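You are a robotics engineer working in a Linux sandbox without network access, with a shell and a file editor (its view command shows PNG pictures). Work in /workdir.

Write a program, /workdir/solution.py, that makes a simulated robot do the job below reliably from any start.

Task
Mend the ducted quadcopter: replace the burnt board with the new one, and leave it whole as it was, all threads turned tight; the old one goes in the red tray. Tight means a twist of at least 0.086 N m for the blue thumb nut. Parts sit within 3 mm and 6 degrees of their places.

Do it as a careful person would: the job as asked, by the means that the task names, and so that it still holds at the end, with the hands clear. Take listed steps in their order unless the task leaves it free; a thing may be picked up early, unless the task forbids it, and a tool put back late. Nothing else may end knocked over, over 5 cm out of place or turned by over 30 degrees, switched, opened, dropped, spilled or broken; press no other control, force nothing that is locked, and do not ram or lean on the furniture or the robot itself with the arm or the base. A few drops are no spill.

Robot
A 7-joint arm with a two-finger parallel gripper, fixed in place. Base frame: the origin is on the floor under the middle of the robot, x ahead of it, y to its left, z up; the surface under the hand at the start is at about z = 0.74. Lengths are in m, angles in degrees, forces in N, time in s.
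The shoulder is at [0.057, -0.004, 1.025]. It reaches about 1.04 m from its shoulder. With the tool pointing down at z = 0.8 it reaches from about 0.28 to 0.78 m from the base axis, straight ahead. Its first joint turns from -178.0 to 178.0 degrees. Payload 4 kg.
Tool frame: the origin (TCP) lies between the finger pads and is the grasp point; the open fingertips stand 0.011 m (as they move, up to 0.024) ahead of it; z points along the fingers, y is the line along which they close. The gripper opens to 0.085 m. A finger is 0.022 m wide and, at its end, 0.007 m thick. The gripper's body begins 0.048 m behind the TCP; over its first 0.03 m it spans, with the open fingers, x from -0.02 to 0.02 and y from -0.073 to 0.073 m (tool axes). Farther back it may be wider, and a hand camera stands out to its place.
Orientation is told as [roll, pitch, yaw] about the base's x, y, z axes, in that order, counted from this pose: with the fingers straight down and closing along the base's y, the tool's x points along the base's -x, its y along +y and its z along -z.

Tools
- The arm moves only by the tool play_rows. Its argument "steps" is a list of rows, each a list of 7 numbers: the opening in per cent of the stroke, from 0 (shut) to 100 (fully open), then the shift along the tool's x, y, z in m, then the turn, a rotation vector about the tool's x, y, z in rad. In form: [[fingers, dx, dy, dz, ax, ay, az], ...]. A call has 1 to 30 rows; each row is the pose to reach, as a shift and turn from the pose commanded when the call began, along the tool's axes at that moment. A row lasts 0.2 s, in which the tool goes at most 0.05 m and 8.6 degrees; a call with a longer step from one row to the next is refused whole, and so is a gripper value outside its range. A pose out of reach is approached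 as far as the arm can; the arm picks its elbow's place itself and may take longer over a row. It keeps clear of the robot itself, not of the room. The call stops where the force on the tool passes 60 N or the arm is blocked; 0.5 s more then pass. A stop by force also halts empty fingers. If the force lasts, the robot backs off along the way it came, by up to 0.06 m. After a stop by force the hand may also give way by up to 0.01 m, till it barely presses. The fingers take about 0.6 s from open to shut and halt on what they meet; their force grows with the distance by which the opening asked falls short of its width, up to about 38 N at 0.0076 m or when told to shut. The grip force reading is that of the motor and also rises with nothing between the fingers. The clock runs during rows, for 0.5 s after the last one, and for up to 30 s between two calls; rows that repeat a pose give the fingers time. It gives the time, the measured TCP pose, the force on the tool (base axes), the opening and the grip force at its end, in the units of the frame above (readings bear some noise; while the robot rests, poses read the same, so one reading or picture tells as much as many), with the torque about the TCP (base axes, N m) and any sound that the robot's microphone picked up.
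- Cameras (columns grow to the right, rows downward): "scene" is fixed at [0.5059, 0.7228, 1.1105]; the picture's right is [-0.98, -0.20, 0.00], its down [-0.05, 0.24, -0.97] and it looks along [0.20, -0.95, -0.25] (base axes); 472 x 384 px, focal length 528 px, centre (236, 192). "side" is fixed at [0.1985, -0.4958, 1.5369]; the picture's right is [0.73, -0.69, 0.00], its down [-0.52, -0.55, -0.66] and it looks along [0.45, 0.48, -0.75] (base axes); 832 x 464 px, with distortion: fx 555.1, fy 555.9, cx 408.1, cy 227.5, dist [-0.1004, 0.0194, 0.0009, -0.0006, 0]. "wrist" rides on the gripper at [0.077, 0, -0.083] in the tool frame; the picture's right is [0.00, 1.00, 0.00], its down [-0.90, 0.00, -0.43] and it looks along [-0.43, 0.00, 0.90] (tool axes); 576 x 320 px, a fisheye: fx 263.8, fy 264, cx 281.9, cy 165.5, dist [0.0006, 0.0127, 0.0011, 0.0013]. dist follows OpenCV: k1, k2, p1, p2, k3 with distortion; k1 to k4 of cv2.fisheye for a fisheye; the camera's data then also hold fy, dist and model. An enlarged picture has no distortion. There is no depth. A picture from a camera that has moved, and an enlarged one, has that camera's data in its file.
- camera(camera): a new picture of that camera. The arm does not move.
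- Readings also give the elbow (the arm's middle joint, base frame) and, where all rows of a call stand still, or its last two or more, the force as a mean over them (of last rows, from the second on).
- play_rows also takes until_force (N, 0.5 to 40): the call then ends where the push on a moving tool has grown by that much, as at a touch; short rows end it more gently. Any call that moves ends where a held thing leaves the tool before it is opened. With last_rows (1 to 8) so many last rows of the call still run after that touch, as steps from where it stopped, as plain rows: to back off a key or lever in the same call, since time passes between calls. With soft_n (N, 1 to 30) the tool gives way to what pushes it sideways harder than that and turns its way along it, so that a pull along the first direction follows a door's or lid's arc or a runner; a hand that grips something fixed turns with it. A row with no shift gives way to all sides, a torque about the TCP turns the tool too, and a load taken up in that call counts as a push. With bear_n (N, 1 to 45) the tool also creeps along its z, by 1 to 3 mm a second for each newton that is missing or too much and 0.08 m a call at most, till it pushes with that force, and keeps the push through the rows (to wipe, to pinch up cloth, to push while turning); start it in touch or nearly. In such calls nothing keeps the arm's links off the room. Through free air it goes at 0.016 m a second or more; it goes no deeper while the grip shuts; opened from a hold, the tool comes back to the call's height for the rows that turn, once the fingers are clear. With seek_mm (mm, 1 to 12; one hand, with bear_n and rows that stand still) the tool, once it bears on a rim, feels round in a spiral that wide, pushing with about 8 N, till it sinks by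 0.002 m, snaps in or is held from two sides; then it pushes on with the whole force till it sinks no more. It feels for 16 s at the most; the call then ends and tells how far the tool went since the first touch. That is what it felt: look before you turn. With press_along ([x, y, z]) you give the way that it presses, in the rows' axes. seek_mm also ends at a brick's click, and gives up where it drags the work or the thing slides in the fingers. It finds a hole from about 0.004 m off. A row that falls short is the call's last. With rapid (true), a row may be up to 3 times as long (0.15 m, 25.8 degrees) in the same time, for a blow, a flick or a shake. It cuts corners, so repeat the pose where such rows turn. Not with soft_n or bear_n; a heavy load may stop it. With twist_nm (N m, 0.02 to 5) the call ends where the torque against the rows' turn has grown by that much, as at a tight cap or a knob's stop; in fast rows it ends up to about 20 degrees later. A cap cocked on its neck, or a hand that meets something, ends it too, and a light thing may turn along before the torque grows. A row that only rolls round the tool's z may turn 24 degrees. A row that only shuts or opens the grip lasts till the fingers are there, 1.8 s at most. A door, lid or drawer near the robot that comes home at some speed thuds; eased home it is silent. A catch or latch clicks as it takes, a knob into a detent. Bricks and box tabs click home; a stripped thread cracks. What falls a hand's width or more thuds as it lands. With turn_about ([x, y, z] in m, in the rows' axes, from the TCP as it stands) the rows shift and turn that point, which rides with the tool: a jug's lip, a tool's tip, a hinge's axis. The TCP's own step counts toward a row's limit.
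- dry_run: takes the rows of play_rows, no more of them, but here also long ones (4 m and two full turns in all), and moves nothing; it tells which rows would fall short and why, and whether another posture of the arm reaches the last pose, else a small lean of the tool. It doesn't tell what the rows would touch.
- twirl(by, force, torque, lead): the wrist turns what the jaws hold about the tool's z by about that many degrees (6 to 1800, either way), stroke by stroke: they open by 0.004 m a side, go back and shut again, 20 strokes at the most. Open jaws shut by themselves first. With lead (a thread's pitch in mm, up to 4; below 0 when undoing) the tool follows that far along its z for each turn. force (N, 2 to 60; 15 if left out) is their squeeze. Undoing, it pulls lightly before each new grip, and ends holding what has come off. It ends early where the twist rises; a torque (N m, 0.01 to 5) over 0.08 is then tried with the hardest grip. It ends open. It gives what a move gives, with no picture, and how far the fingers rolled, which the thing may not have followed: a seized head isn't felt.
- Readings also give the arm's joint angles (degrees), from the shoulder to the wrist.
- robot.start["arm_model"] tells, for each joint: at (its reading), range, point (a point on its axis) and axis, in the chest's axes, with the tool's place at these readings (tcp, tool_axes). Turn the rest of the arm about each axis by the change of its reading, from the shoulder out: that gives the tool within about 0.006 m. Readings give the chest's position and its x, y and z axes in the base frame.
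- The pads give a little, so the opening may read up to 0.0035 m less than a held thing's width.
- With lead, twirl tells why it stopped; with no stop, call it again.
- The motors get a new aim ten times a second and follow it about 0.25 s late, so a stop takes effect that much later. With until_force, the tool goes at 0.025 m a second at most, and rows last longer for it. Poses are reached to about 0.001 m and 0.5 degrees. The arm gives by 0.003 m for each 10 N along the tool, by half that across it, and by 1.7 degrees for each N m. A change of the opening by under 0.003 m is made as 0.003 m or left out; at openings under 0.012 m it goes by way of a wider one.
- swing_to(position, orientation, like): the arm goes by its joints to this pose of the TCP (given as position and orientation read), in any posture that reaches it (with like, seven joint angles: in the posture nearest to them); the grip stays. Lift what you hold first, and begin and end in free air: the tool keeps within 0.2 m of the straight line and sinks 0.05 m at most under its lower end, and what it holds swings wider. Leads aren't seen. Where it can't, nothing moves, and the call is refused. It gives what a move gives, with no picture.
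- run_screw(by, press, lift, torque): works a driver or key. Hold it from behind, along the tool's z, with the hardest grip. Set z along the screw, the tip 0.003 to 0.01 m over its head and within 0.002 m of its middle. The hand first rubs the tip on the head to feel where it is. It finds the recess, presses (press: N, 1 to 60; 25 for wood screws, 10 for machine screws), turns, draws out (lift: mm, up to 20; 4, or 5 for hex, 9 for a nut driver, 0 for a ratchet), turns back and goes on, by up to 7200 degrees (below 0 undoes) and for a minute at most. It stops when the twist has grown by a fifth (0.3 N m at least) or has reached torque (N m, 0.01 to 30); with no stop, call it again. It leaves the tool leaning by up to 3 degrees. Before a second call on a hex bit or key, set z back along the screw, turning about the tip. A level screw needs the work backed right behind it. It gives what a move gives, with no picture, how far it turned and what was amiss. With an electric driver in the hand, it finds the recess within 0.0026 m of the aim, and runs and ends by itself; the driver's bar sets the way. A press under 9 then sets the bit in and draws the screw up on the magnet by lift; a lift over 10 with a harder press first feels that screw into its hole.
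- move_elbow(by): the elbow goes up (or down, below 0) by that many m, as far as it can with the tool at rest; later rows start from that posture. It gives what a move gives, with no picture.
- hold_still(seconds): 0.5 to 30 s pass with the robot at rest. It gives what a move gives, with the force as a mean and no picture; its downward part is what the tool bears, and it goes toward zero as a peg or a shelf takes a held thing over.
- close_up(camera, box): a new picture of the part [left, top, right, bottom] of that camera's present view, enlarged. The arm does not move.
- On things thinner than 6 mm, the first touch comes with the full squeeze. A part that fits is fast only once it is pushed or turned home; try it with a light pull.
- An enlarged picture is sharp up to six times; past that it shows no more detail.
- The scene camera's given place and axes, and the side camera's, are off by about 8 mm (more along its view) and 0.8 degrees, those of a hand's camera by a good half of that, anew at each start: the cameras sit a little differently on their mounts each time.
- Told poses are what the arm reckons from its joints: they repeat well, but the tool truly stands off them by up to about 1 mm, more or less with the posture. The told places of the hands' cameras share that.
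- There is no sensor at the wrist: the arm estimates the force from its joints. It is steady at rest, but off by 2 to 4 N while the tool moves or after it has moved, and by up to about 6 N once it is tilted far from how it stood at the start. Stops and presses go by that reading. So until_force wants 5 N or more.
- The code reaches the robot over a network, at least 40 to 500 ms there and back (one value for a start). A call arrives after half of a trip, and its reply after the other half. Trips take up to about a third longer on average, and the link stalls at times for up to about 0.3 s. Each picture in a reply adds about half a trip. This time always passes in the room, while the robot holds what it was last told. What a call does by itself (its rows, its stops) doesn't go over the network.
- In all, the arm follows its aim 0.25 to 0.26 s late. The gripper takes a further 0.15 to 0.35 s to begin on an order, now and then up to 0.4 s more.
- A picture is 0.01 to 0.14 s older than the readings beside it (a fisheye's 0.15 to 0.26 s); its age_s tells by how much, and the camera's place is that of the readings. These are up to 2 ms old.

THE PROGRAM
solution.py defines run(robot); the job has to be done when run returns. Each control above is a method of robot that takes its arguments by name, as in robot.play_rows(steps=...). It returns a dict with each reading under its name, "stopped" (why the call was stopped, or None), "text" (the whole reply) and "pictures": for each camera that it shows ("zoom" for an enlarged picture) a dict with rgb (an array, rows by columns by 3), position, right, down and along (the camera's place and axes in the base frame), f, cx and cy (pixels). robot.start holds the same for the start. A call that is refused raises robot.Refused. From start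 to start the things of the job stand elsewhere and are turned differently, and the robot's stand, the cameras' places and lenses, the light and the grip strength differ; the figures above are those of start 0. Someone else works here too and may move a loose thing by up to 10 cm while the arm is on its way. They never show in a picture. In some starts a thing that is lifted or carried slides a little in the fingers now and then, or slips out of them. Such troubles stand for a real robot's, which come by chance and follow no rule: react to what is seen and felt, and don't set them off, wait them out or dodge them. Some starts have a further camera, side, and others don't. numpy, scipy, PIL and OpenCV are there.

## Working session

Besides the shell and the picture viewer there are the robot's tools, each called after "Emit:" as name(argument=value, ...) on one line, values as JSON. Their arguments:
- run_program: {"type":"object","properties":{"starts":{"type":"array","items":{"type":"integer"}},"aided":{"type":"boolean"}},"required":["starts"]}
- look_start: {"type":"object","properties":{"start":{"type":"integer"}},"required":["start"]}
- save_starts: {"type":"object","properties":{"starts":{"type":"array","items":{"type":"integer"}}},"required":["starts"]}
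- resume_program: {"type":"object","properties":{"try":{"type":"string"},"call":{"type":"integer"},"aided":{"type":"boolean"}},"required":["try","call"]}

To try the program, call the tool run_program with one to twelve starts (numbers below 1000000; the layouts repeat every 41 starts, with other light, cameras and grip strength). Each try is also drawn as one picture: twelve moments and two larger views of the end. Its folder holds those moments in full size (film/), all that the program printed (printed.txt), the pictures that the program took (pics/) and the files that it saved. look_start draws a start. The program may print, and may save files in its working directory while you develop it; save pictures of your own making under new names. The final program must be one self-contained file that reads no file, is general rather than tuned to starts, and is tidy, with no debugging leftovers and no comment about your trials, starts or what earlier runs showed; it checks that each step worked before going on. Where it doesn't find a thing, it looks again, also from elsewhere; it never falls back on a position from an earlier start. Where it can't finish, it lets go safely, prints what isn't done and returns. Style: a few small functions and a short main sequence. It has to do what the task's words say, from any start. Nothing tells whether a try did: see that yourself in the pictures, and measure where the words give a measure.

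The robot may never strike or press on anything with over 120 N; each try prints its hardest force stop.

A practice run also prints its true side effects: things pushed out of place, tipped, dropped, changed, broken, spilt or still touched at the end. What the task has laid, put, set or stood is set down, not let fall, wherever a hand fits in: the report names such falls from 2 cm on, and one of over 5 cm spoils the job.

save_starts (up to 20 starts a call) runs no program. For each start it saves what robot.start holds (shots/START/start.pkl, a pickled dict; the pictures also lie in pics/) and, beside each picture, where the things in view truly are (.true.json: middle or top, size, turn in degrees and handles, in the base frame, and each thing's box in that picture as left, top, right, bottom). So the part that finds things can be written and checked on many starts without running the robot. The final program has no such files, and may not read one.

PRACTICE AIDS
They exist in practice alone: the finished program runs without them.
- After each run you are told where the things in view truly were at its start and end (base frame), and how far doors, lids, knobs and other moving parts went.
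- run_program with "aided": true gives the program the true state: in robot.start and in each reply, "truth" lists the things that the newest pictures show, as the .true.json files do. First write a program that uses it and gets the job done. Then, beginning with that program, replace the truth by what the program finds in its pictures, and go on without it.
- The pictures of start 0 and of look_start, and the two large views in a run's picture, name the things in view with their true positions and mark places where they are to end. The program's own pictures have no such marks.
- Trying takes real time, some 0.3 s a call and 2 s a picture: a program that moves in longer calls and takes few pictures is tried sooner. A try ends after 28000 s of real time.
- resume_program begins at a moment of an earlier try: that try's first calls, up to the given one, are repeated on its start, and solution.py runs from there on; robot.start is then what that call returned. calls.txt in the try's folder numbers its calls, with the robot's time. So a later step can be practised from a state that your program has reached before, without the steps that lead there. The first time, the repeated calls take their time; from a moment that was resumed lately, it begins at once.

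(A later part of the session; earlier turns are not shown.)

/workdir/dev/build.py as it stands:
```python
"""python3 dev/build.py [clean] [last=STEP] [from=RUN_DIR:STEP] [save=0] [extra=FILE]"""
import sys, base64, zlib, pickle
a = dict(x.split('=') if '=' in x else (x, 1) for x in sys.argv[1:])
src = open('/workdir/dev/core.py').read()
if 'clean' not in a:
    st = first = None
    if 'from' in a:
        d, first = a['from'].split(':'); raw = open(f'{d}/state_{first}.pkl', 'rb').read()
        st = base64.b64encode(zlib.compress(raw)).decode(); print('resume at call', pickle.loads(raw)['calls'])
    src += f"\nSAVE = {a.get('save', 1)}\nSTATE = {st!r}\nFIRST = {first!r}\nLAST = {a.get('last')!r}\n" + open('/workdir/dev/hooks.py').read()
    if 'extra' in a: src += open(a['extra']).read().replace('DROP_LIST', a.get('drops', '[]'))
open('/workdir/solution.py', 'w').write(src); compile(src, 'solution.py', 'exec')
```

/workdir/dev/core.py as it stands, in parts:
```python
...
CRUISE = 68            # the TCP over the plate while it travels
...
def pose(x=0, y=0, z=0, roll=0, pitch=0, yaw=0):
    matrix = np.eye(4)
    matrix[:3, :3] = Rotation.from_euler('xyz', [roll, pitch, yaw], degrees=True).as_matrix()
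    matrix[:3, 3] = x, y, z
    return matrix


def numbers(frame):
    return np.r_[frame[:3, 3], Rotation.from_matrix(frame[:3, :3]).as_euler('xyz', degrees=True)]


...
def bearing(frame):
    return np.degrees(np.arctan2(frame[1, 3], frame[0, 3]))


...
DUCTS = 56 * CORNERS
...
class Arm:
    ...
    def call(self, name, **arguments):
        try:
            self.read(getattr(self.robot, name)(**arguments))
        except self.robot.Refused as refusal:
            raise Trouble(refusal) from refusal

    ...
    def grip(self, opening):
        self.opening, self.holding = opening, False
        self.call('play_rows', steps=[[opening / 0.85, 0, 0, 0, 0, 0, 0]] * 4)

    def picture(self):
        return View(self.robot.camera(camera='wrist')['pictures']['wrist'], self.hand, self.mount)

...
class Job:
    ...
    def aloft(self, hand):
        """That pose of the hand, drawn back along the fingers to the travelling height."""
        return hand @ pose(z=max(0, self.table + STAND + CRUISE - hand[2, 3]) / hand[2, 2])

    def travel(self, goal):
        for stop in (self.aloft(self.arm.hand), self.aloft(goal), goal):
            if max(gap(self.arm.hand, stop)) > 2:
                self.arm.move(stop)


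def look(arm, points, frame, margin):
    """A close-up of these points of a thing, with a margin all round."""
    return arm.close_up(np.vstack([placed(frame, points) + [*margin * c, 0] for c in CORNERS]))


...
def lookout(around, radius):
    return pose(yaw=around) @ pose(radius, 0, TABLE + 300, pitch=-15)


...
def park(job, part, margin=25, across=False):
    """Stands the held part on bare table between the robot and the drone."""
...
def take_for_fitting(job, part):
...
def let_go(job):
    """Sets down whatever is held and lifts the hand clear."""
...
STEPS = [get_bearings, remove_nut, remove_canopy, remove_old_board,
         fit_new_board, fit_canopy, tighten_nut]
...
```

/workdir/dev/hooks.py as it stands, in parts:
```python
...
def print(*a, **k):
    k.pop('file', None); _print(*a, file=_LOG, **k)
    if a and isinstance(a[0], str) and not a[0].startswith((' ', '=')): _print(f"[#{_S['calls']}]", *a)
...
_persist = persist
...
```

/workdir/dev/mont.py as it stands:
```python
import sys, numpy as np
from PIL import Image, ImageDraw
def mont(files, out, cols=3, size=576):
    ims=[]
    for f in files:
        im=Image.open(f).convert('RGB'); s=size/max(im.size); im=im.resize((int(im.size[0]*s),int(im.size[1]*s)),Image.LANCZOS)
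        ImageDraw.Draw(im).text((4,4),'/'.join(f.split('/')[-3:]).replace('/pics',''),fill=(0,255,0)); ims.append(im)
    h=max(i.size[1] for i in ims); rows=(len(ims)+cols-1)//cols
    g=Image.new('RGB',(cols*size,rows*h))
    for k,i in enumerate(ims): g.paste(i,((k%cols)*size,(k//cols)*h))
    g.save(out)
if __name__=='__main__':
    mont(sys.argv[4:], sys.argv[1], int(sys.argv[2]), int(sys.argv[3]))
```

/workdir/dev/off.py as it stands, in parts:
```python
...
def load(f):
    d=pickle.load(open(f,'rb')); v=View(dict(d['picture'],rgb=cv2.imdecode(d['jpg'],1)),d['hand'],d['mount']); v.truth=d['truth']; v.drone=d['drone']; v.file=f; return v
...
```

View /tmp/a.png

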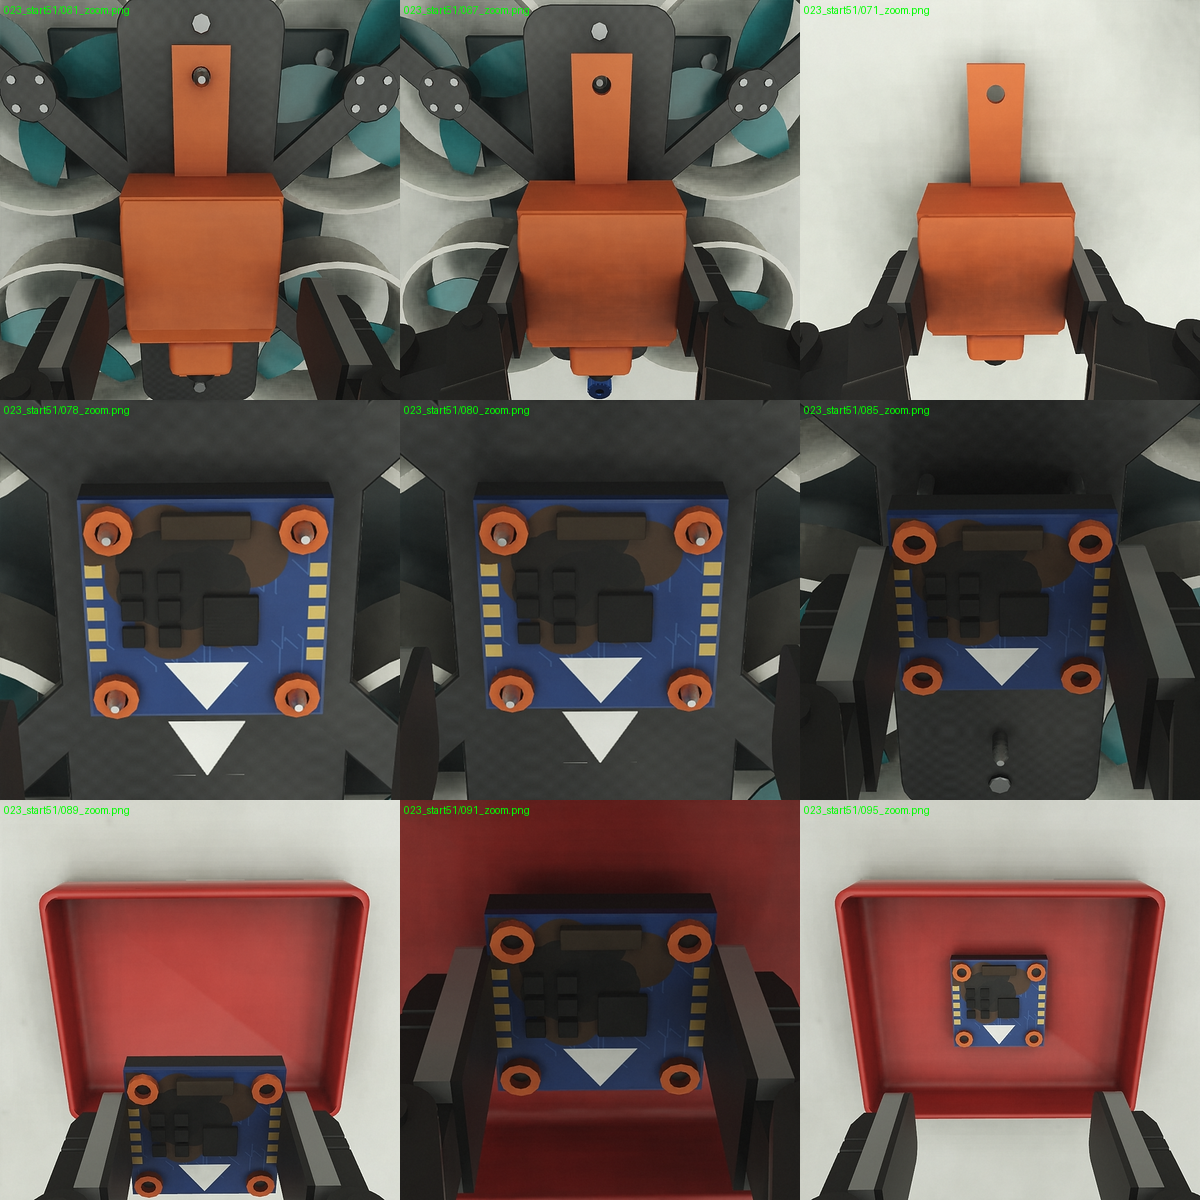

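```bash
cd /workdir; P=runs/023_start51/pics; L=$(ls $P/*.png | sed -n 30,35p); python3 dev/mont.py /tmp/a.png 3 400 $L; for f in $L; do python3 -c "
import json,sys; d=json.load(open('${f%.png}.json')); print('$f'[-14:], d['position'], d['right'])"; done
```

```text
s/100_zoom.png [0.5666, 0.3988, 0.9378] [0.9918, 0.1279, -0.0031]
s/102_zoom.png [0.5655, 0.3983, 0.8756] [0.991, 0.1339, 0.0009]
s/107_zoom.png [0.5648, 0.3986, 0.8967] [0.991, 0.1343, 0.0006]
s/115_zoom.png [0.7459, 0.2286, 0.9382] [0.5739, -0.8189, -0.006]
/116_wrist.png [0.7459, 0.2286, 0.9381] [0.5739, -0.8189, -0.006]
s/117_zoom.png [0.7459, 0.2286, 0.9381] [0.5739, -0.8189, -0.006]
```

View /tmp/a.png

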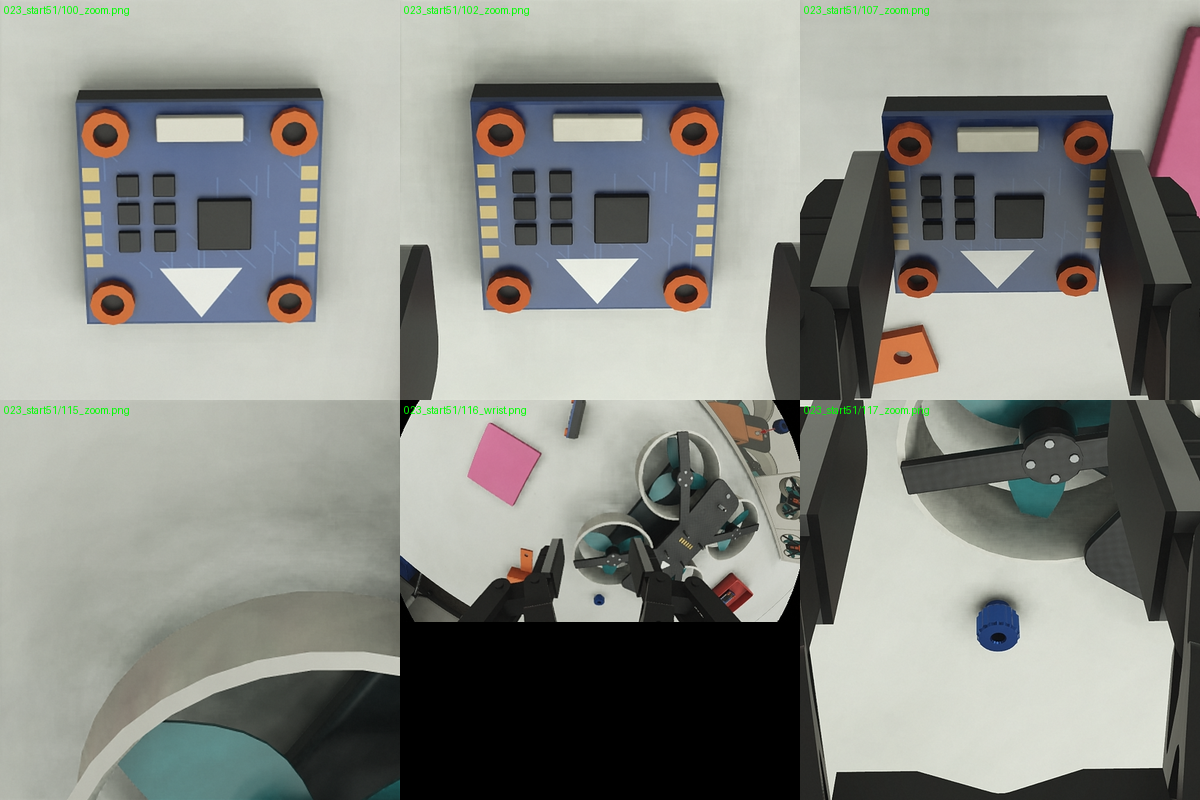

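```bash
cd /workdir; cat dev/x2.py; python3 - <<'E'
import pickle
d=pickle.load(open('/workdir/runs/022_start7/v102.pkl','rb'))
for t in d['truth']: print(t)
E
cat dev/digest.py
```

```text
# ---- drop injection: the jaws open in the middle of a carry
DROPS = DROP_LIST
_move = Arm.move
def _mv(s, goal, step=30, **guard):
    job = _S['job']
    for d in list(DROPS):
        part = getattr(job, d[0])
        if s.holding and part.held is not None and not guard and gap(s.hand, goal)[0] > 60:
            a, b = (inv(job.drone) @ s.hand)[:2, 3], (inv(job.drone) @ goal)[:2, 3]
            way = [between(s.hand, s.roll, goal, k) for k in np.linspace(0, 1, 201)]
            far = np.array([abs(norm((inv(job.drone) @ w)[:2, 3]) - d[1]) for w in way])
            if far.min() > 15: continue
            DROPS.remove(d)
            L = gap(s.hand, goal)[0]; k0 = far.argmin() / 200
            s.holding = False
            _move(s, between(s.hand, s.roll, goal, max(0, k0 - 15 / L)))
            start, rows = s.hand, []
            direction = (goal - s.hand)[:3, 3]; direction /= norm(direction)
            for k in range(1, 7):
                c = inv(start) @ pose(*direction * d[2] * k) @ start
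                rows.append([(part.width + 30) / 0.85, *(c[:3, 3] / 1000 * [1, -1, -1]).tolist(), 0, 0, 0])
            s.call('play_rows', steps=rows)
            s.robot.hold_still(seconds=2)
            t = [t for t in s.robot.camera(camera='side').get('truth') or [] if t['name'].endswith(part.name)]
            print(f'INJECTED drop of {part.name} near {d[1]}:', [(numbers(inv(job.drone) @ pose(*1000 * np.array(x['centre'])))[:3].round().tolist(), x['tilt']) for x in t], _S['calls'])
            s.opening = 0; s.grip(0)
            raise Trouble('the part slipped out of the fingers')
    return _move(s, goal, step, **guard)
Arm.move = _mv
{'name': 'new board', 'centre': [0.593, 0.12, 0.76], 'size': [0.04, 0.04, 0.009], 'yaw': 39.0, 'tilt': 90, 'foot_top_z': [0.74, 0.78]}
{'name': 'orange canopy', 'centre': [0.417, -0.081, 0.755], 'size': [0.051, 0.136, 0.03], 'yaw': -101.0, 'tilt': 0, 'foot_top_z': [0.74, 0.77]}
{'name': 'blue thumb nut', 'centre': [0.451, 0.036, 0.747], 'size': [0.018, 0.018, 0.014], 'yaw': 97.0, 'tilt': 0, 'foot_top_z': [0.74, 0.754]}
{'name': 'red tray', 'top': [0.57, -0.215, 0.743], 'size': [0.108, 0.088], 'yaw': -90.0}
{'name': 'antistatic pad', 'centre': [0.56, 0.255, 0.744], 'size': [0.075, 0.075, 0.008], 'yaw': -90.0, 'tilt': 0, 'foot_top_z': [0.74, 0.748]}
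{'name': 'leaflet', 'centre': [0.84, 0.049, 0.873], 'size': [0.42, 0.193, 0.265], 'yaw': -96.0, 'tilt': 0, 'foot_top_z': [0.74, 1.005]}
{'name': 'red tray', 'centre': [0.57, -0.215, 0.752], 'size': [0.12, 0.1, 0.025], 'yaw': -90.0, 'tilt': 0, 'foot_top_z': [0.74, 0.765]}
import sys,re,glob,numpy as np
def nums(s): return np.array([float(x) for x in re.findall(r'-?\d+\.?\d*',s)])
for d in sorted(glob.glob(f'/workdir/runs/{sys.argv[1]}_*'),key=lambda d:int(d.split('start')[-1])):
    out=[];step='';call='';ns=0
    for l in open(d+'/log.txt'):
        if l.startswith('====='): step=l.split()[1]
        elif l.startswith('  #'): call=l.split()[0]; last=l
        elif l.startswith('   held'):
            a,b=map(nums,l.split('was')); e=a-b; e[3:]=(e[3:]+180)%360-180
            if abs(e).max()>float(sys.argv[2] if len(sys.argv)>2 else 1.3): out.append(f'{step} {call} held change {np.round(e,1)}')
        elif 'NOT seen' in l: ns+=1
        elif 'left the tool' in l or 'out of reach' in l or 'blocked' in l: out.append(f'{step} {last[:110].strip()} {l.strip()[:60]}')
        elif not l.startswith(' ') and 'mended' not in l: out.append(f'{call} '+l.strip()[:150])
    print(d.split('/')[-1],'notseen',ns); print(''.join('    '+o+'\n' for o in out[:14]),end='')
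```

```bash
cd /workdir; cat > dev/x4.py <<'E'

# ---- tumble trials: drop a part at the drone's rim again and again
CFG = DROP_LIST
def _truth(job, part):
    t = [t for c in ('side', 'scene', 'wrist') if c in job.arm.robot.start['pictures'] or c == 'wrist'
         for t in job.arm.robot.camera(camera=c).get('truth') or [] if t['name'].endswith(part.name)]
    return t[0] if t else None
def _drop(job, part, rng):
    arm = job.arm
    a = rng.uniform(*CFG.get('angles', (50, 180))); d = np.array([np.cos(np.radians(a)), np.sin(np.radians(a))])
    rim = max(r for r in range(20, 140) if norm(r * d - DUCTS, axis=1).min() < 47 + 10 or r < 30 or (abs(r * d[1]) < 26 and r < 85))
    at = rim + rng.uniform(*CFG.get('range', (-4, 14)))
    start = job.drone @ pose(*d * (at + 8 + 40), CRUISE, yaw=rng.uniform(-80, 80))
    job.travel(start); start, rows = arm.hand, []
    for k in range(1, 6):
        c = inv(start) @ pose(*job.drone[:3, :2] @ (-d * 20 * k)) @ start
        rows.append([0 if k < 3 else (part.width + 20) / 0.85, *(c[:3, 3] / 1000 * [1, -1, -1]).tolist(), 0, 0, 0])
    arm.holding = False; arm.call('play_rows', steps=rows); arm.robot.hold_still(seconds=1)
    t = _truth(job, part)
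    print(f'DROP a={a:.0f} rim={rim} at={at:.0f}:', t and (numbers(inv(job.drone) @ pose(*1000 * np.array(t['centre'])))[:3].round().tolist(), t['yaw'], t['tilt']))
    arm.opening = 0; arm.grip(0); let_go(job)
    return t
def trials(job):
    part = getattr(job, CFG.get('part', 'new')); rng = np.random.default_rng(int(abs(job.new.pose[1, 3]) * 1000) + CFG.get('seed', 0)); odd = 0
    def take(job): take_for_fitting(job, part)
    for k in range(CFG.get('n', 6)):
        _persist(job, take)
        t = _drop(job, part, rng)
        if t is None or t['tilt'] > 15:
            odd += 1
            if CFG.get('stop'):
                P = pose(*1000 * np.array(t['centre']))
                for H in (lookout(bearing(job.drone), 600), lookout(bearing(job.drone) + 20, 600), lookout(bearing(job.drone), 480), job.aloft(pose(*P[:3, 3], yaw=bearing(P)))):
                    job.travel(H); job.arm.picture(); look(job.arm, np.zeros(3), pose(*P[:2, 3], job.table), 54)
                return
            if odd >= CFG.get('odd', 2): break
    _persist(job, take); print('held at the end', _truth(job, part)['tilt']); park(job, part)
_persist_outer = persist
def persist(job, step):
    return step(job) if step is trials else _persist_outer(job, step)
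STEPS[1:] = [trials]
E
python3 dev/build.py extra=dev/x4.py "drops=dict(stop=1)"
```

```text
Traceback (most recent call last):
  File "/workdir/dev/build.py", line 3, in <module>
    a = dict(x.split('=') if '=' in x else (x, 1) for x in sys.argv[1:])
ValueError: dictionary update sequence element #1 has length 3; 2 is required
```

Emit:
run_program(starts=[0,1,2,4,5,8,10,11,12,13,14,15], aided=true)

```text
start 0: the program ran to its end; ended at 697 s after 181 calls; force stops 0; side effects: none; picture: runs/024_start0/film.png
truly, at the start (base frame, m): new board middle [0.686, 0.071, 0.744], turned 150.0 degrees; orange canopy middle [0.663, -0.065, 0.802], turned -90.0 degrees; blue thumb nut middle [0.722, -0.065, 0.797], turned -90.0 degrees; red tray top [0.62, -0.315, 0.743], turned -90.0 degrees; antistatic pad middle [0.61, 0.155, 0.744], turned -90.0 degrees
truly, at the end (base frame, m): new board middle [0.66, -0.065, 0.791], turned -90.0 degrees; orange canopy middle [0.663, -0.065, 0.802], turned -90.0 degrees; blue thumb nut middle [0.722, -0.065, 0.797], turned -89.0 degrees; burnt board middle [0.62, -0.315, 0.748], turned -90.0 degrees; red tray top [0.62, -0.315, 0.743], turned -90.0 degrees; antistatic pad middle [0.61, 0.155, 0.744], turned -90.0 degrees; red tray middle [0.62, -0.315, 0.752], turned -90.0 degrees
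The quadcopter is mended.

start 1: the program ran to its end; ended at 689 s after 169 calls; force stops 0; side effects: none; picture: runs/024_start1/film.png
truly, at the start (base frame, m): new board middle [0.668, 0.173, 0.744], turned 16.0 degrees; orange canopy middle [0.663, 0.035, 0.802], turned -90.0 degrees; blue thumb nut middle [0.722, 0.035, 0.797], turned -90.0 degrees; red tray top [0.62, -0.215, 0.743], turned -90.0 degrees; red tray middle [0.62, -0.215, 0.752], turned -90.0 degrees; antistatic pad middle [0.61, 0.255, 0.744], turned -90.0 degrees
truly, at the end (base frame, m): new board middle [0.661, 0.035, 0.791], turned -90.0 degrees; orange canopy middle [0.663, 0.035, 0.802], turned -90.0 degrees; blue thumb nut middle [0.722, 0.035, 0.797], turned -93.0 degrees; burnt board middle [0.621, -0.215, 0.748], turned -90.0 degrees; red tray top [0.62, -0.215, 0.743], turned -90.0 degrees; antistatic pad middle [0.61, 0.255, 0.744], turned -90.0 degrees; red tray middle [0.62, -0.215, 0.752], turned -90.0 degrees
The quadcopter is mended.

start 2: the program ran to its end; ended at 698 s after 192 calls; force stops 0; side effects: none; picture: runs/024_start2/film.png
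truly, at the start (base frame, m): new board middle [0.604, 0.169, 0.744], turned 60.0 degrees; orange canopy middle [0.663, 0.035, 0.802], turned -90.0 degrees; blue thumb nut middle [0.722, 0.035, 0.797], turned -90.0 degrees; red tray top [0.62, -0.215, 0.743], turned -90.0 degrees; red tray middle [0.62, -0.215, 0.752], turned -90.0 degrees
truly, at the end (base frame, m): new board middle [0.66, 0.035, 0.791], turned -90.0 degrees; orange canopy middle [0.663, 0.035, 0.802], turned -90.0 degrees; blue thumb nut middle [0.722, 0.035, 0.797], turned -121.0 degrees; burnt board middle [0.621, -0.215, 0.748], turned -91.0 degrees; red tray top [0.62, -0.215, 0.743], turned -90.0 degrees; antistatic pad middle [0.61, 0.255, 0.744], turned -90.0 degrees; red tray middle [0.62, -0.215, 0.752], turned -90.0 degrees
remove_nut: the part slipped out of the fingers
The quadcopter is mended.

start 4: the program ran to its end; ended at 643 s after 189 calls; force stops 0; side effects: none; picture: runs/024_start4/film.png
truly, at the start (base frame, m): new board middle [0.402, 0.322, 0.744], turned -142.0 degrees; orange canopy middle [0.613, 0.235, 0.802], turned -90.0 degrees; blue thumb nut middle [0.672, 0.235, 0.797], turned -90.0 degrees; red tray top [0.57, -0.015, 0.743], turned -90.0 degrees; antistatic pad middle [0.56, 0.455, 0.744], turned -90.0 degrees
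truly, at the end (base frame, m): new board middle [0.61, 0.235, 0.791], turned -90.0 degrees; orange canopy middle [0.614, 0.235, 0.802], turned -90.0 degrees; blue thumb nut middle [0.672, 0.235, 0.797], turned 77.0 degrees; burnt board middle [0.56, -0.025, 0.748], turned -179.0 degrees; red tray top [0.569, -0.015, 0.743], turned -90.0 degrees; red tray middle [0.569, -0.015, 0.752], turned -90.0 degrees; antistatic pad middle [0.56, 0.455, 0.744], turned -90.0 degrees
The quadcopter is mended.

start 5: the program ran to its end; ended at 656 s after 169 calls; force stops 0; side effects: none; picture: runs/024_start5/film.png
truly, at the start (base frame, m): new board middle [0.727, 0.192, 0.744], turned 152.0 degrees; orange canopy middle [0.663, -0.015, 0.802], turned -90.0 degrees; blue thumb nut middle [0.722, -0.015, 0.797], turned -90.0 degrees; red tray top [0.62, -0.265, 0.743], turned -90.0 degrees; red tray middle [0.62, -0.265, 0.752], turned -90.0 degrees
truly, at the end (base frame, m): new board middle [0.661, -0.015, 0.791], turned -90.0 degrees; orange canopy middle [0.664, -0.015, 0.802], turned -90.0 degrees; blue thumb nut middle [0.722, -0.015, 0.797], turned -91.0 degrees; burnt board middle [0.62, -0.265, 0.748], turned 179.0 degrees; red tray top [0.62, -0.265, 0.743], turned -90.0 degrees; antistatic pad middle [0.61, 0.205, 0.744], turned -90.0 degrees; red tray middle [0.62, -0.265, 0.752], turned -90.0 degrees
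The quadcopter is mended.

start 8: the program ran to its end; ended at 689 s after 167 calls; force stops 0; side effects: none; picture: runs/024_start8/film.png
truly, at the start (base frame, m): new board middle [0.675, 0.066, 0.744], turned 148.0 degrees; orange canopy middle [0.713, -0.065, 0.802], turned -90.0 degrees; blue thumb nut middle [0.772, -0.065, 0.797], turned -90.0 degrees; red tray top [0.67, -0.315, 0.743], turned -90.0 degrees; red tray middle [0.67, -0.315, 0.752], turned -90.0 degrees
truly, at the end (base frame, m): new board middle [0.71, -0.066, 0.791], turned -90.0 degrees; orange canopy middle [0.714, -0.065, 0.802], turned -90.0 degrees; blue thumb nut middle [0.772, -0.065, 0.797], turned -110.0 degrees; burnt board middle [0.67, -0.315, 0.748], turned -90.0 degrees; red tray top [0.67, -0.315, 0.743], turned -90.0 degrees; antistatic pad middle [0.66, 0.155, 0.744], turned -90.0 degrees; red tray middle [0.67, -0.315, 0.752], turned -90.0 degrees
The quadcopter is mended.

start 10: the program ran to its end; ended at 661 s after 169 calls; force stops 0; side effects: none; picture: runs/024_start10/film.png
truly, at the start (base frame, m): new board middle [0.576, 0.322, 0.744], turned 8.0 degrees; orange canopy middle [0.713, 0.085, 0.802], turned -90.0 degrees; blue thumb nut middle [0.772, 0.085, 0.797], turned -90.0 degrees; red tray top [0.67, -0.165, 0.743], turned -90.0 degrees; red tray middle [0.67, -0.165, 0.752], turned -90.0 degrees
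truly, at the end (base frame, m): new board middle [0.71, 0.085, 0.791], turned -90.0 degrees; orange canopy middle [0.713, 0.085, 0.802], turned -90.0 degrees; blue thumb nut middle [0.772, 0.085, 0.797], turned -93.0 degrees; burnt board middle [0.671, -0.165, 0.748], turned -90.0 degrees; red tray top [0.67, -0.165, 0.743], turned -90.0 degrees; red tray middle [0.67, -0.165, 0.752], turned -90.0 degrees; antistatic pad middle [0.66, 0.305, 0.744], turned -90.0 degrees
The quadcopter is mended.

start 11: the program ran to its end; ended at 706 s after 168 calls; force stops 0; side effects: none; picture: runs/024_start11/film.png
truly, at the start (base frame, m): new board middle [0.771, 0.08, 0.744], turned 130.0 degrees; orange canopy middle [0.663, -0.065, 0.802], turned -90.0 degrees; blue thumb nut middle [0.722, -0.065, 0.797], turned -90.0 degrees; red tray top [0.62, -0.315, 0.743], turned -90.0 degrees; red tray middle [0.62, -0.315, 0.752], turned -90.0 degrees
truly, at the end (base frame, m): new board middle [0.661, -0.066, 0.791], turned -90.0 degrees; orange canopy middle [0.663, -0.065, 0.802], turned -91.0 degrees; blue thumb nut middle [0.722, -0.065, 0.797], turned -92.0 degrees; burnt board middle [0.619, -0.313, 0.748], turned -90.0 degrees; red tray top [0.62, -0.315, 0.743], turned -90.0 degrees; antistatic pad middle [0.61, 0.155, 0.744], turned -90.0 degrees; red tray middle [0.62, -0.315, 0.752], turned -90.0 degrees
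The quadcopter is mended.

start 12: the program ran to its end; ended at 773 s after 187 calls; force stops 0; side effects: none; picture: runs/024_start12/film.png
truly, at the start (base frame, m): new board middle [0.566, -0.092, 0.744], turned 78.0 degrees; orange canopy middle [0.713, -0.065, 0.802], turned -90.0 degrees; blue thumb nut middle [0.772, -0.065, 0.797], turned -90.0 degrees; red tray top [0.67, -0.315, 0.743], turned -90.0 degrees
truly, at the end (base frame, m): new board middle [0.71, -0.065, 0.791], turned -90.0 degrees; orange canopy middle [0.714, -0.065, 0.802], turned -90.0 degrees; blue thumb nut middle [0.772, -0.065, 0.797], turned -108.0 degrees; burnt board middle [0.669, -0.315, 0.748], turned -90.0 degrees; red tray top [0.67, -0.315, 0.743], turned -90.0 degrees; antistatic pad middle [0.66, 0.155, 0.744], turned -90.0 degrees; red tray middle [0.67, -0.315, 0.752], turned -90.0 degrees
The quadcopter is mended.

start 13: the program ran to its end; ended at 667 s after 169 calls; force stops 0; side effects: none; picture: runs/024_start13/film.png
truly, at the start (base frame, m): new board middle [0.459, 0.029, 0.744], turned 175.0 degrees; orange canopy middle [0.663, -0.065, 0.802], turned -90.0 degrees; blue thumb nut middle [0.722, -0.065, 0.797], turned -90.0 degrees; red tray top [0.62, -0.315, 0.743], turned -90.0 degrees; red tray middle [0.62, -0.315, 0.752], turned -90.0 degrees; antistatic pad middle [0.61, 0.155, 0.744], turned -90.0 degrees
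truly, at the end (base frame, m): new board middle [0.659, -0.066, 0.791], turned -90.0 degrees; orange canopy middle [0.663, -0.065, 0.802], turned -90.0 degrees; blue thumb nut middle [0.722, -0.065, 0.797], turned -106.0 degrees; burnt board middle [0.62, -0.315, 0.748], turned -90.0 degrees; red tray top [0.62, -0.315, 0.743], turned -90.0 degrees; antistatic pad middle [0.61, 0.155, 0.744], turned -90.0 degrees; red tray middle [0.62, -0.315, 0.752], turned -90.0 degrees
The quadcopter is mended.

start 14: the program ran to its end; ended at 785 s after 216 calls; force stops 0; side effects: none; picture: runs/024_start14/film.png
truly, at the start (base frame, m): new board middle [0.748, 0.243, 0.744], turned 121.0 degrees; orange canopy middle [0.663, 0.085, 0.802], turned -90.0 degrees; blue thumb nut middle [0.722, 0.085, 0.797], turned -90.0 degrees; red tray top [0.62, -0.165, 0.743], turned -90.0 degrees; red tray middle [0.62, -0.165, 0.752], turned -90.0 degrees
truly, at the end (base frame, m): new board middle [0.661, 0.085, 0.791], turned -90.0 degrees; orange canopy middle [0.663, 0.085, 0.802], turned -90.0 degrees; blue thumb nut middle [0.722, 0.085, 0.797], turned -109.0 degrees; burnt board middle [0.62, -0.166, 0.748], turned -90.0 degrees; red tray top [0.62, -0.165, 0.743], turned -90.0 degrees; red tray middle [0.62, -0.165, 0.752], turned -90.0 degrees; antistatic pad middle [0.61, 0.305, 0.744], turned -90.0 degrees
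tighten_nut: the nut does not go into its place
The quadcopter is mended.

start 15: the program ran to its end; ended at 665 s after 173 calls; force stops 0; side effects: none; picture: runs/024_start15/film.png
truly, at the start (base frame, m): new board middle [0.564, 0.119, 0.744], turned 89.0 degrees; orange canopy middle [0.663, -0.015, 0.802], turned -90.0 degrees; blue thumb nut middle [0.722, -0.015, 0.797], turned -90.0 degrees; red tray top [0.62, -0.265, 0.743], turned -90.0 degrees; red tray middle [0.62, -0.265, 0.752], turned -90.0 degrees; leaflet middle [0.861, -0.001, 0.873], turned -85.0 degrees
truly, at the end (base frame, m): new board middle [0.66, -0.015, 0.791], turned -90.0 degrees; orange canopy middle [0.663, -0.014, 0.802], turned -90.0 degrees; blue thumb nut middle [0.722, -0.015, 0.797], turned -89.0 degrees; burnt board middle [0.621, -0.265, 0.748], turned -1.0 degrees; red tray top [0.62, -0.265, 0.743], turned -90.0 degrees; antistatic pad middle [0.61, 0.205, 0.744], turned -90.0 degrees; red tray middle [0.62, -0.265, 0.752], turned -90.0 degrees; leaflet middle [0.861, -0.001, 0.873], turned -85.0 degrees
The quadcopter is mended.
```

```bash
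cd /workdir; sed -i "s/x.split('=') if/x.split('=', 1) if/" dev/build.py; python3 dev/build.py extra=dev/x4.py "drops=dict(stop=1)" && tail -3 solution.py
```

```text
def persist(job, step):
    return step(job) if step is trials else _persist_outer(job, step)
STEPS[1:] = [trials]
```

Emit:
run_program(starts=[0,1,2,4,5,8,10,11,12,13,14,15], aided=true)

```text
start 0: the program ran to its end; ended at 80 s after 46 calls; force stops 0; side effects: none; picture: runs/025_start0/film.png
truly, at the start (base frame, m): new board middle [0.686, 0.071, 0.744], turned 150.0 degrees; orange canopy middle [0.663, -0.065, 0.802], turned -90.0 degrees; blue thumb nut middle [0.722, -0.065, 0.797], turned -90.0 degrees; red tray top [0.62, -0.315, 0.743], turned -90.0 degrees; antistatic pad middle [0.61, 0.155, 0.744], turned -90.0 degrees
truly, at the end (base frame, m): 
[#43] DROP a=65 rim=124 at=129: None
[#46] Traceback (most recent call last):
  File "solution.py", line 1102, in run
    try: _run(p)
         ~~~~^^^
  File "solution.py", line 1001, in run
    persist(job, to_do[0])
    ~~~~~~~^^^^^^^^^^^^^^^
  File "solution.py", line 1143, in persist
    return step(job) if step is trials else _persist_outer(job, step)
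           ~~~~^^^^^
  File "solution.py", line 1135, in trials
    P = pose(*1000 * np.array(t['centre']))
                              ~^^^^^^^^^^
TypeError: 'NoneType' object is not subscriptable

start 1: the program ran to its end; ended at 109 s after 63 calls; force stops 0; side effects: none; picture: runs/025_start1/film.png
truly, at the start (base frame, m): new board middle [0.668, 0.173, 0.744], turned 16.0 degrees; orange canopy middle [0.663, 0.035, 0.802], turned -90.0 degrees; blue thumb nut middle [0.722, 0.035, 0.797], turned -90.0 degrees; red tray top [0.62, -0.215, 0.743], turned -90.0 degrees; red tray middle [0.62, -0.215, 0.752], turned -90.0 degrees; antistatic pad middle [0.61, 0.255, 0.744], turned -90.0 degrees
truly, at the end (base frame, m): new board middle [0.74, 0.173, 0.744], turned -81.0 degrees; orange canopy middle [0.663, 0.035, 0.802], turned -90.0 degrees; blue thumb nut middle [0.722, 0.035, 0.797], turned -90.0 degrees; red tray top [0.62, -0.215, 0.743], turned -90.0 degrees; antistatic pad middle [0.61, 0.255, 0.744], turned -90.0 degrees; red tray middle [0.62, -0.215, 0.752], turned -90.0 degrees
[#44] DROP a=103 rim=105 at=113: ([81.0, 139.0, -42.0], -81.0, 180)
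[#63] The quadcopter is mended.

start 2: the program ran to its end; ended at 136 s after 96 calls; force stops 0; side effects: none; picture: runs/025_start2/film.png
truly, at the start (base frame, m): new board middle [0.604, 0.169, 0.744], turned 60.0 degrees; orange canopy middle [0.663, 0.035, 0.802], turned -90.0 degrees; blue thumb nut middle [0.722, 0.035, 0.797], turned -90.0 degrees; red tray top [0.62, -0.215, 0.743], turned -90.0 degrees; red tray middle [0.62, -0.215, 0.752], turned -90.0 degrees
truly, at the end (base frame, m): new board middle [0.651, 0.233, 0.751], turned 50.0 degrees; orange canopy middle [0.663, 0.035, 0.802], turned -90.0 degrees; blue thumb nut middle [0.722, 0.035, 0.797], turned -90.0 degrees; red tray top [0.62, -0.215, 0.743], turned -90.0 degrees; antistatic pad middle [0.608, 0.258, 0.744], turned -89.0 degrees; red tray middle [0.62, -0.215, 0.752], turned -90.0 degrees
[#47] DROP a=69 rim=119 at=126: ([4.0, 204.0, -37.0], 49.0, 10)
[#78] DROP a=110 rim=118 at=130: ([-11.0, 198.0, -35.0], 50.0, 166)
[#96] The quadcopter is mended.

start 4: the program ran to its end; ended at 72 s after 57 calls; force stops 0; side effects: none; picture: runs/025_start4/film.png
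truly, at the start (base frame, m): new board middle [0.402, 0.322, 0.744], turned -142.0 degrees; orange canopy middle [0.613, 0.235, 0.802], turned -90.0 degrees; blue thumb nut middle [0.672, 0.235, 0.797], turned -90.0 degrees; red tray top [0.57, -0.015, 0.743], turned -90.0 degrees; antistatic pad middle [0.56, 0.455, 0.744], turned -90.0 degrees
truly, at the end (base frame, m): 
[#54] DROP a=175 rim=87 at=98: None
[#57] Traceback (most recent call last):
  File "solution.py", line 1102, in run
    try: _run(p)
         ~~~~^^^
  File "solution.py", line 1001, in run
    persist(job, to_do[0])
    ~~~~~~~^^^^^^^^^^^^^^^
  File "solution.py", line 1143, in persist
    return step(job) if step is trials else _persist_outer(job, step)
           ~~~~^^^^^
  File "solution.py", line 1135, in trials
    P = pose(*1000 * np.array(t['centre']))
                              ~^^^^^^^^^^
TypeError: 'NoneType' object is not subscriptable

start 5: the program ran to its end; ended at 126 s after 85 calls; force stops 0; side effects: none; picture: runs/025_start5/film.png
truly, at the start (base frame, m): new board middle [0.727, 0.192, 0.744], turned 152.0 degrees; orange canopy middle [0.663, -0.015, 0.802], turned -90.0 degrees; blue thumb nut middle [0.722, -0.015, 0.797], turned -90.0 degrees; red tray top [0.62, -0.265, 0.743], turned -90.0 degrees; red tray middle [0.62, -0.265, 0.752], turned -90.0 degrees
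truly, at the end (base frame, m): new board middle [0.414, 0.124, 0.744], turned -76.0 degrees; orange canopy middle [0.663, -0.015, 0.802], turned -90.0 degrees; blue thumb nut middle [0.722, -0.015, 0.797], turned -90.0 degrees; red tray top [0.62, -0.265, 0.743], turned -90.0 degrees; antistatic pad middle [0.61, 0.205, 0.744], turned -90.0 degrees; red tray middle [0.62, -0.265, 0.752], turned -90.0 degrees
[#43] DROP a=96 rim=89 at=100: ([-0.0, 134.0, -43.0], -7.0, 0)
[#67] DROP a=146 rim=132 at=138: ([-246.0, 139.0, -43.0], -76.0, 180)
[#85] The quadcopter is mended.

start 8: the program ran to its end; ended at 139 s after 87 calls; force stops 0; side effects: none; picture: runs/025_start8/film.png
truly, at the start (base frame, m): new board middle [0.675, 0.066, 0.744], turned 148.0 degrees; orange canopy middle [0.713, -0.065, 0.802], turned -90.0 degrees; blue thumb nut middle [0.772, -0.065, 0.797], turned -90.0 degrees; red tray top [0.67, -0.315, 0.743], turned -90.0 degrees; red tray middle [0.67, -0.315, 0.752], turned -90.0 degrees
truly, at the end (base frame, m): new board middle [0.73, 0.137, 0.76], turned -73.0 degrees; orange canopy middle [0.713, -0.065, 0.802], turned -90.0 degrees; blue thumb nut middle [0.772, -0.065, 0.797], turned -90.0 degrees; red tray top [0.67, -0.315, 0.743], turned -90.0 degrees; antistatic pad middle [0.66, 0.155, 0.744], turned -90.0 degrees; red tray middle [0.67, -0.315, 0.752], turned -90.0 degrees
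[#43] DROP a=89 rim=70 at=83: ([-0.0, 66.0, 1.0], -70.0, 0)
[#69] DROP a=110 rim=117 at=120: ([17.0, 203.0, -27.0], -73.0, 90)
[#87] The quadcopter is mended.

start 10: the program ran to its end; ended at 89 s after 63 calls; force stops 0; side effects: none; picture: runs/025_start10/film.png
truly, at the start (base frame, m): new board middle [0.576, 0.322, 0.744], turned 8.0 degrees; orange canopy middle [0.713, 0.085, 0.802], turned -90.0 degrees; blue thumb nut middle [0.772, 0.085, 0.797], turned -90.0 degrees; red tray top [0.67, -0.165, 0.743], turned -90.0 degrees; red tray middle [0.67, -0.165, 0.752], turned -90.0 degrees
truly, at the end (base frame, m): new board middle [0.485, 0.109, 0.76], turned -159.0 degrees; orange canopy middle [0.713, 0.085, 0.802], turned -90.0 degrees; blue thumb nut middle [0.772, 0.085, 0.797], turned -90.0 degrees; red tray top [0.67, -0.165, 0.743], turned -90.0 degrees; red tray middle [0.67, -0.165, 0.752], turned -90.0 degrees; antistatic pad middle [0.66, 0.305, 0.744], turned -90.0 degrees
[#44] DROP a=157 rim=121 at=126: ([-225.0, 24.0, -27.0], -159.0, 90)
[#63] The quadcopter is mended.

start 11: the program ran to its end; ended at 116 s after 63 calls; force stops 0; side effects: none; picture: runs/025_start11/film.png
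truly, at the start (base frame, m): new board middle [0.771, 0.08, 0.744], turned 130.0 degrees; orange canopy middle [0.663, -0.065, 0.802], turned -90.0 degrees; blue thumb nut middle [0.722, -0.065, 0.797], turned -90.0 degrees; red tray top [0.62, -0.315, 0.743], turned -90.0 degrees; red tray middle [0.62, -0.315, 0.752], turned -90.0 degrees
truly, at the end (base frame, m): new board middle [0.697, 0.013, 0.785], turned -47.0 degrees; orange canopy middle [0.663, -0.065, 0.802], turned -90.0 degrees; blue thumb nut middle [0.722, -0.065, 0.797], turned -90.0 degrees; red tray top [0.62, -0.315, 0.743], turned -90.0 degrees; antistatic pad middle [0.61, 0.155, 0.744], turned -90.0 degrees; red tray middle [0.62, -0.315, 0.752], turned -90.0 degrees
[#45] DROP a=69 rim=119 at=119: ([37.0, 77.0, -1.0], -47.0, 28)
[#63] The quadcopter is mended.

start 12: the program ran to its end; ended at 182 s after 92 calls; force stops 0; side effects: none; picture: runs/025_start12/film.png
truly, at the start (base frame, m): new board middle [0.566, -0.092, 0.744], turned 78.0 degrees; orange canopy middle [0.713, -0.065, 0.802], turned -90.0 degrees; blue thumb nut middle [0.772, -0.065, 0.797], turned -90.0 degrees; red tray top [0.67, -0.315, 0.743], turned -90.0 degrees
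truly, at the end (base frame, m): 
[#64] DROP a=73 rim=112 at=122: ([7.0, 196.0, -38.0], -7.0, 12)
[#89] DROP a=70 rim=117 at=130: None
[#92] Traceback (most recent call last):
  File "solution.py", line 1102, in run
    try: _run(p)
         ~~~~^^^
  File "solution.py", line 1001, in run
    persist(job, to_do[0])
    ~~~~~~~^^^^^^^^^^^^^^^
  File "solution.py", line 1143, in persist
    return step(job) if step is trials else _persist_outer(job, step)
           ~~~~^^^^^
  File "solution.py", line 1135, in trials
    P = pose(*1000 * np.array(t['centre']))
                              ~^^^^^^^^^^
TypeError: 'NoneType' object is not subscriptable

start 13: the program ran to its end; ended at 137 s after 86 calls; force stops 0; side effects: none; picture: runs/025_start13/film.png
truly, at the start (base frame, m): new board middle [0.459, 0.029, 0.744], turned 175.0 degrees; orange canopy middle [0.663, -0.065, 0.802], turned -90.0 degrees; blue thumb nut middle [0.722, -0.065, 0.797], turned -90.0 degrees; red tray top [0.62, -0.315, 0.743], turned -90.0 degrees; red tray middle [0.62, -0.315, 0.752], turned -90.0 degrees; antistatic pad middle [0.61, 0.155, 0.744], turned -90.0 degrees
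truly, at the end (base frame, m): new board middle [0.671, 0.124, 0.76], turned 50.0 degrees; orange canopy middle [0.663, -0.065, 0.802], turned -90.0 degrees; blue thumb nut middle [0.722, -0.065, 0.797], turned -90.0 degrees; red tray top [0.62, -0.315, 0.743], turned -90.0 degrees; antistatic pad middle [0.609, 0.155, 0.744], turned -91.0 degrees; red tray middle [0.62, -0.315, 0.752], turned -90.0 degrees
[#43] DROP a=128 rim=134 at=145: ([-172.0, 163.0, -43.0], 66.0, 0)
[#68] DROP a=54 rim=133 at=138: ([10.0, 188.0, -27.0], 50.0, 90)
[#86] The quadcopter is mended.

start 14: the program ran to its end; ended at 161 s after 94 calls; force stops 0; side effects: none; picture: runs/025_start14/film.png
truly, at the start (base frame, m): new board middle [0.748, 0.243, 0.744], turned 121.0 degrees; orange canopy middle [0.663, 0.085, 0.802], turned -90.0 degrees; blue thumb nut middle [0.722, 0.085, 0.797], turned -90.0 degrees; red tray top [0.62, -0.165, 0.743], turned -90.0 degrees; red tray middle [0.62, -0.165, 0.752], turned -90.0 degrees
truly, at the end (base frame, m): 
[#63] DROP a=90 rim=68 at=75: ([0.0, 54.0, 1.0], -89.0, 0)
[#91] DROP a=161 rim=115 at=121: None
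[#94] Traceback (most recent call last):
  File "solution.py", line 1102, in run
    try: _run(p)
         ~~~~^^^
  File "solution.py", line 1001, in run
    persist(job, to_do[0])
    ~~~~~~~^^^^^^^^^^^^^^^
  File "solution.py", line 1143, in persist
    return step(job) if step is trials else _persist_outer(job, step)
           ~~~~^^^^^
  File "solution.py", line 1135, in trials
    P = pose(*1000 * np.array(t['centre']))
                              ~^^^^^^^^^^
TypeError: 'NoneType' object is not subscriptable

start 15: the program ran to its end; ended at 96 s after 73 calls; force stops 0; side effects: none; picture: runs/025_start15/film.png
truly, at the start (base frame, m): new board middle [0.564, 0.119, 0.744], turned 89.0 degrees; orange canopy middle [0.663, -0.015, 0.802], turned -90.0 degrees; blue thumb nut middle [0.722, -0.015, 0.797], turned -90.0 degrees; red tray top [0.62, -0.265, 0.743], turned -90.0 degrees; red tray middle [0.62, -0.265, 0.752], turned -90.0 degrees; leaflet middle [0.861, -0.001, 0.873], turned -85.0 degrees
truly, at the end (base frame, m): new board middle [0.612, 0.165, 0.752], turned -125.0 degrees; orange canopy middle [0.663, -0.015, 0.802], turned -90.0 degrees; blue thumb nut middle [0.722, -0.015, 0.797], turned -90.0 degrees; red tray top [0.62, -0.265, 0.743], turned -90.0 degrees; antistatic pad middle [0.61, 0.205, 0.744], turned -90.0 degrees; red tray middle [0.62, -0.265, 0.752], turned -90.0 degrees; leaflet middle [0.861, -0.001, 0.873], turned -85.0 degrees
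[#55] DROP a=82 rim=94 at=104: ([-49.0, 181.0, -34.0], -125.0, 164)
[#73] The quadcopter is mended.
```

```bash
cd /workdir; L=""; for s in 0 4 12 14; do L="$L $(ls runs/025_start$s/pics/*wrist.png | tail -1) $(ls runs/025_start$s/film/*.png | tail -1)"; done; python3 dev/mont.py /tmp/a.png 4 400 $L
```

```text
(no output)
```

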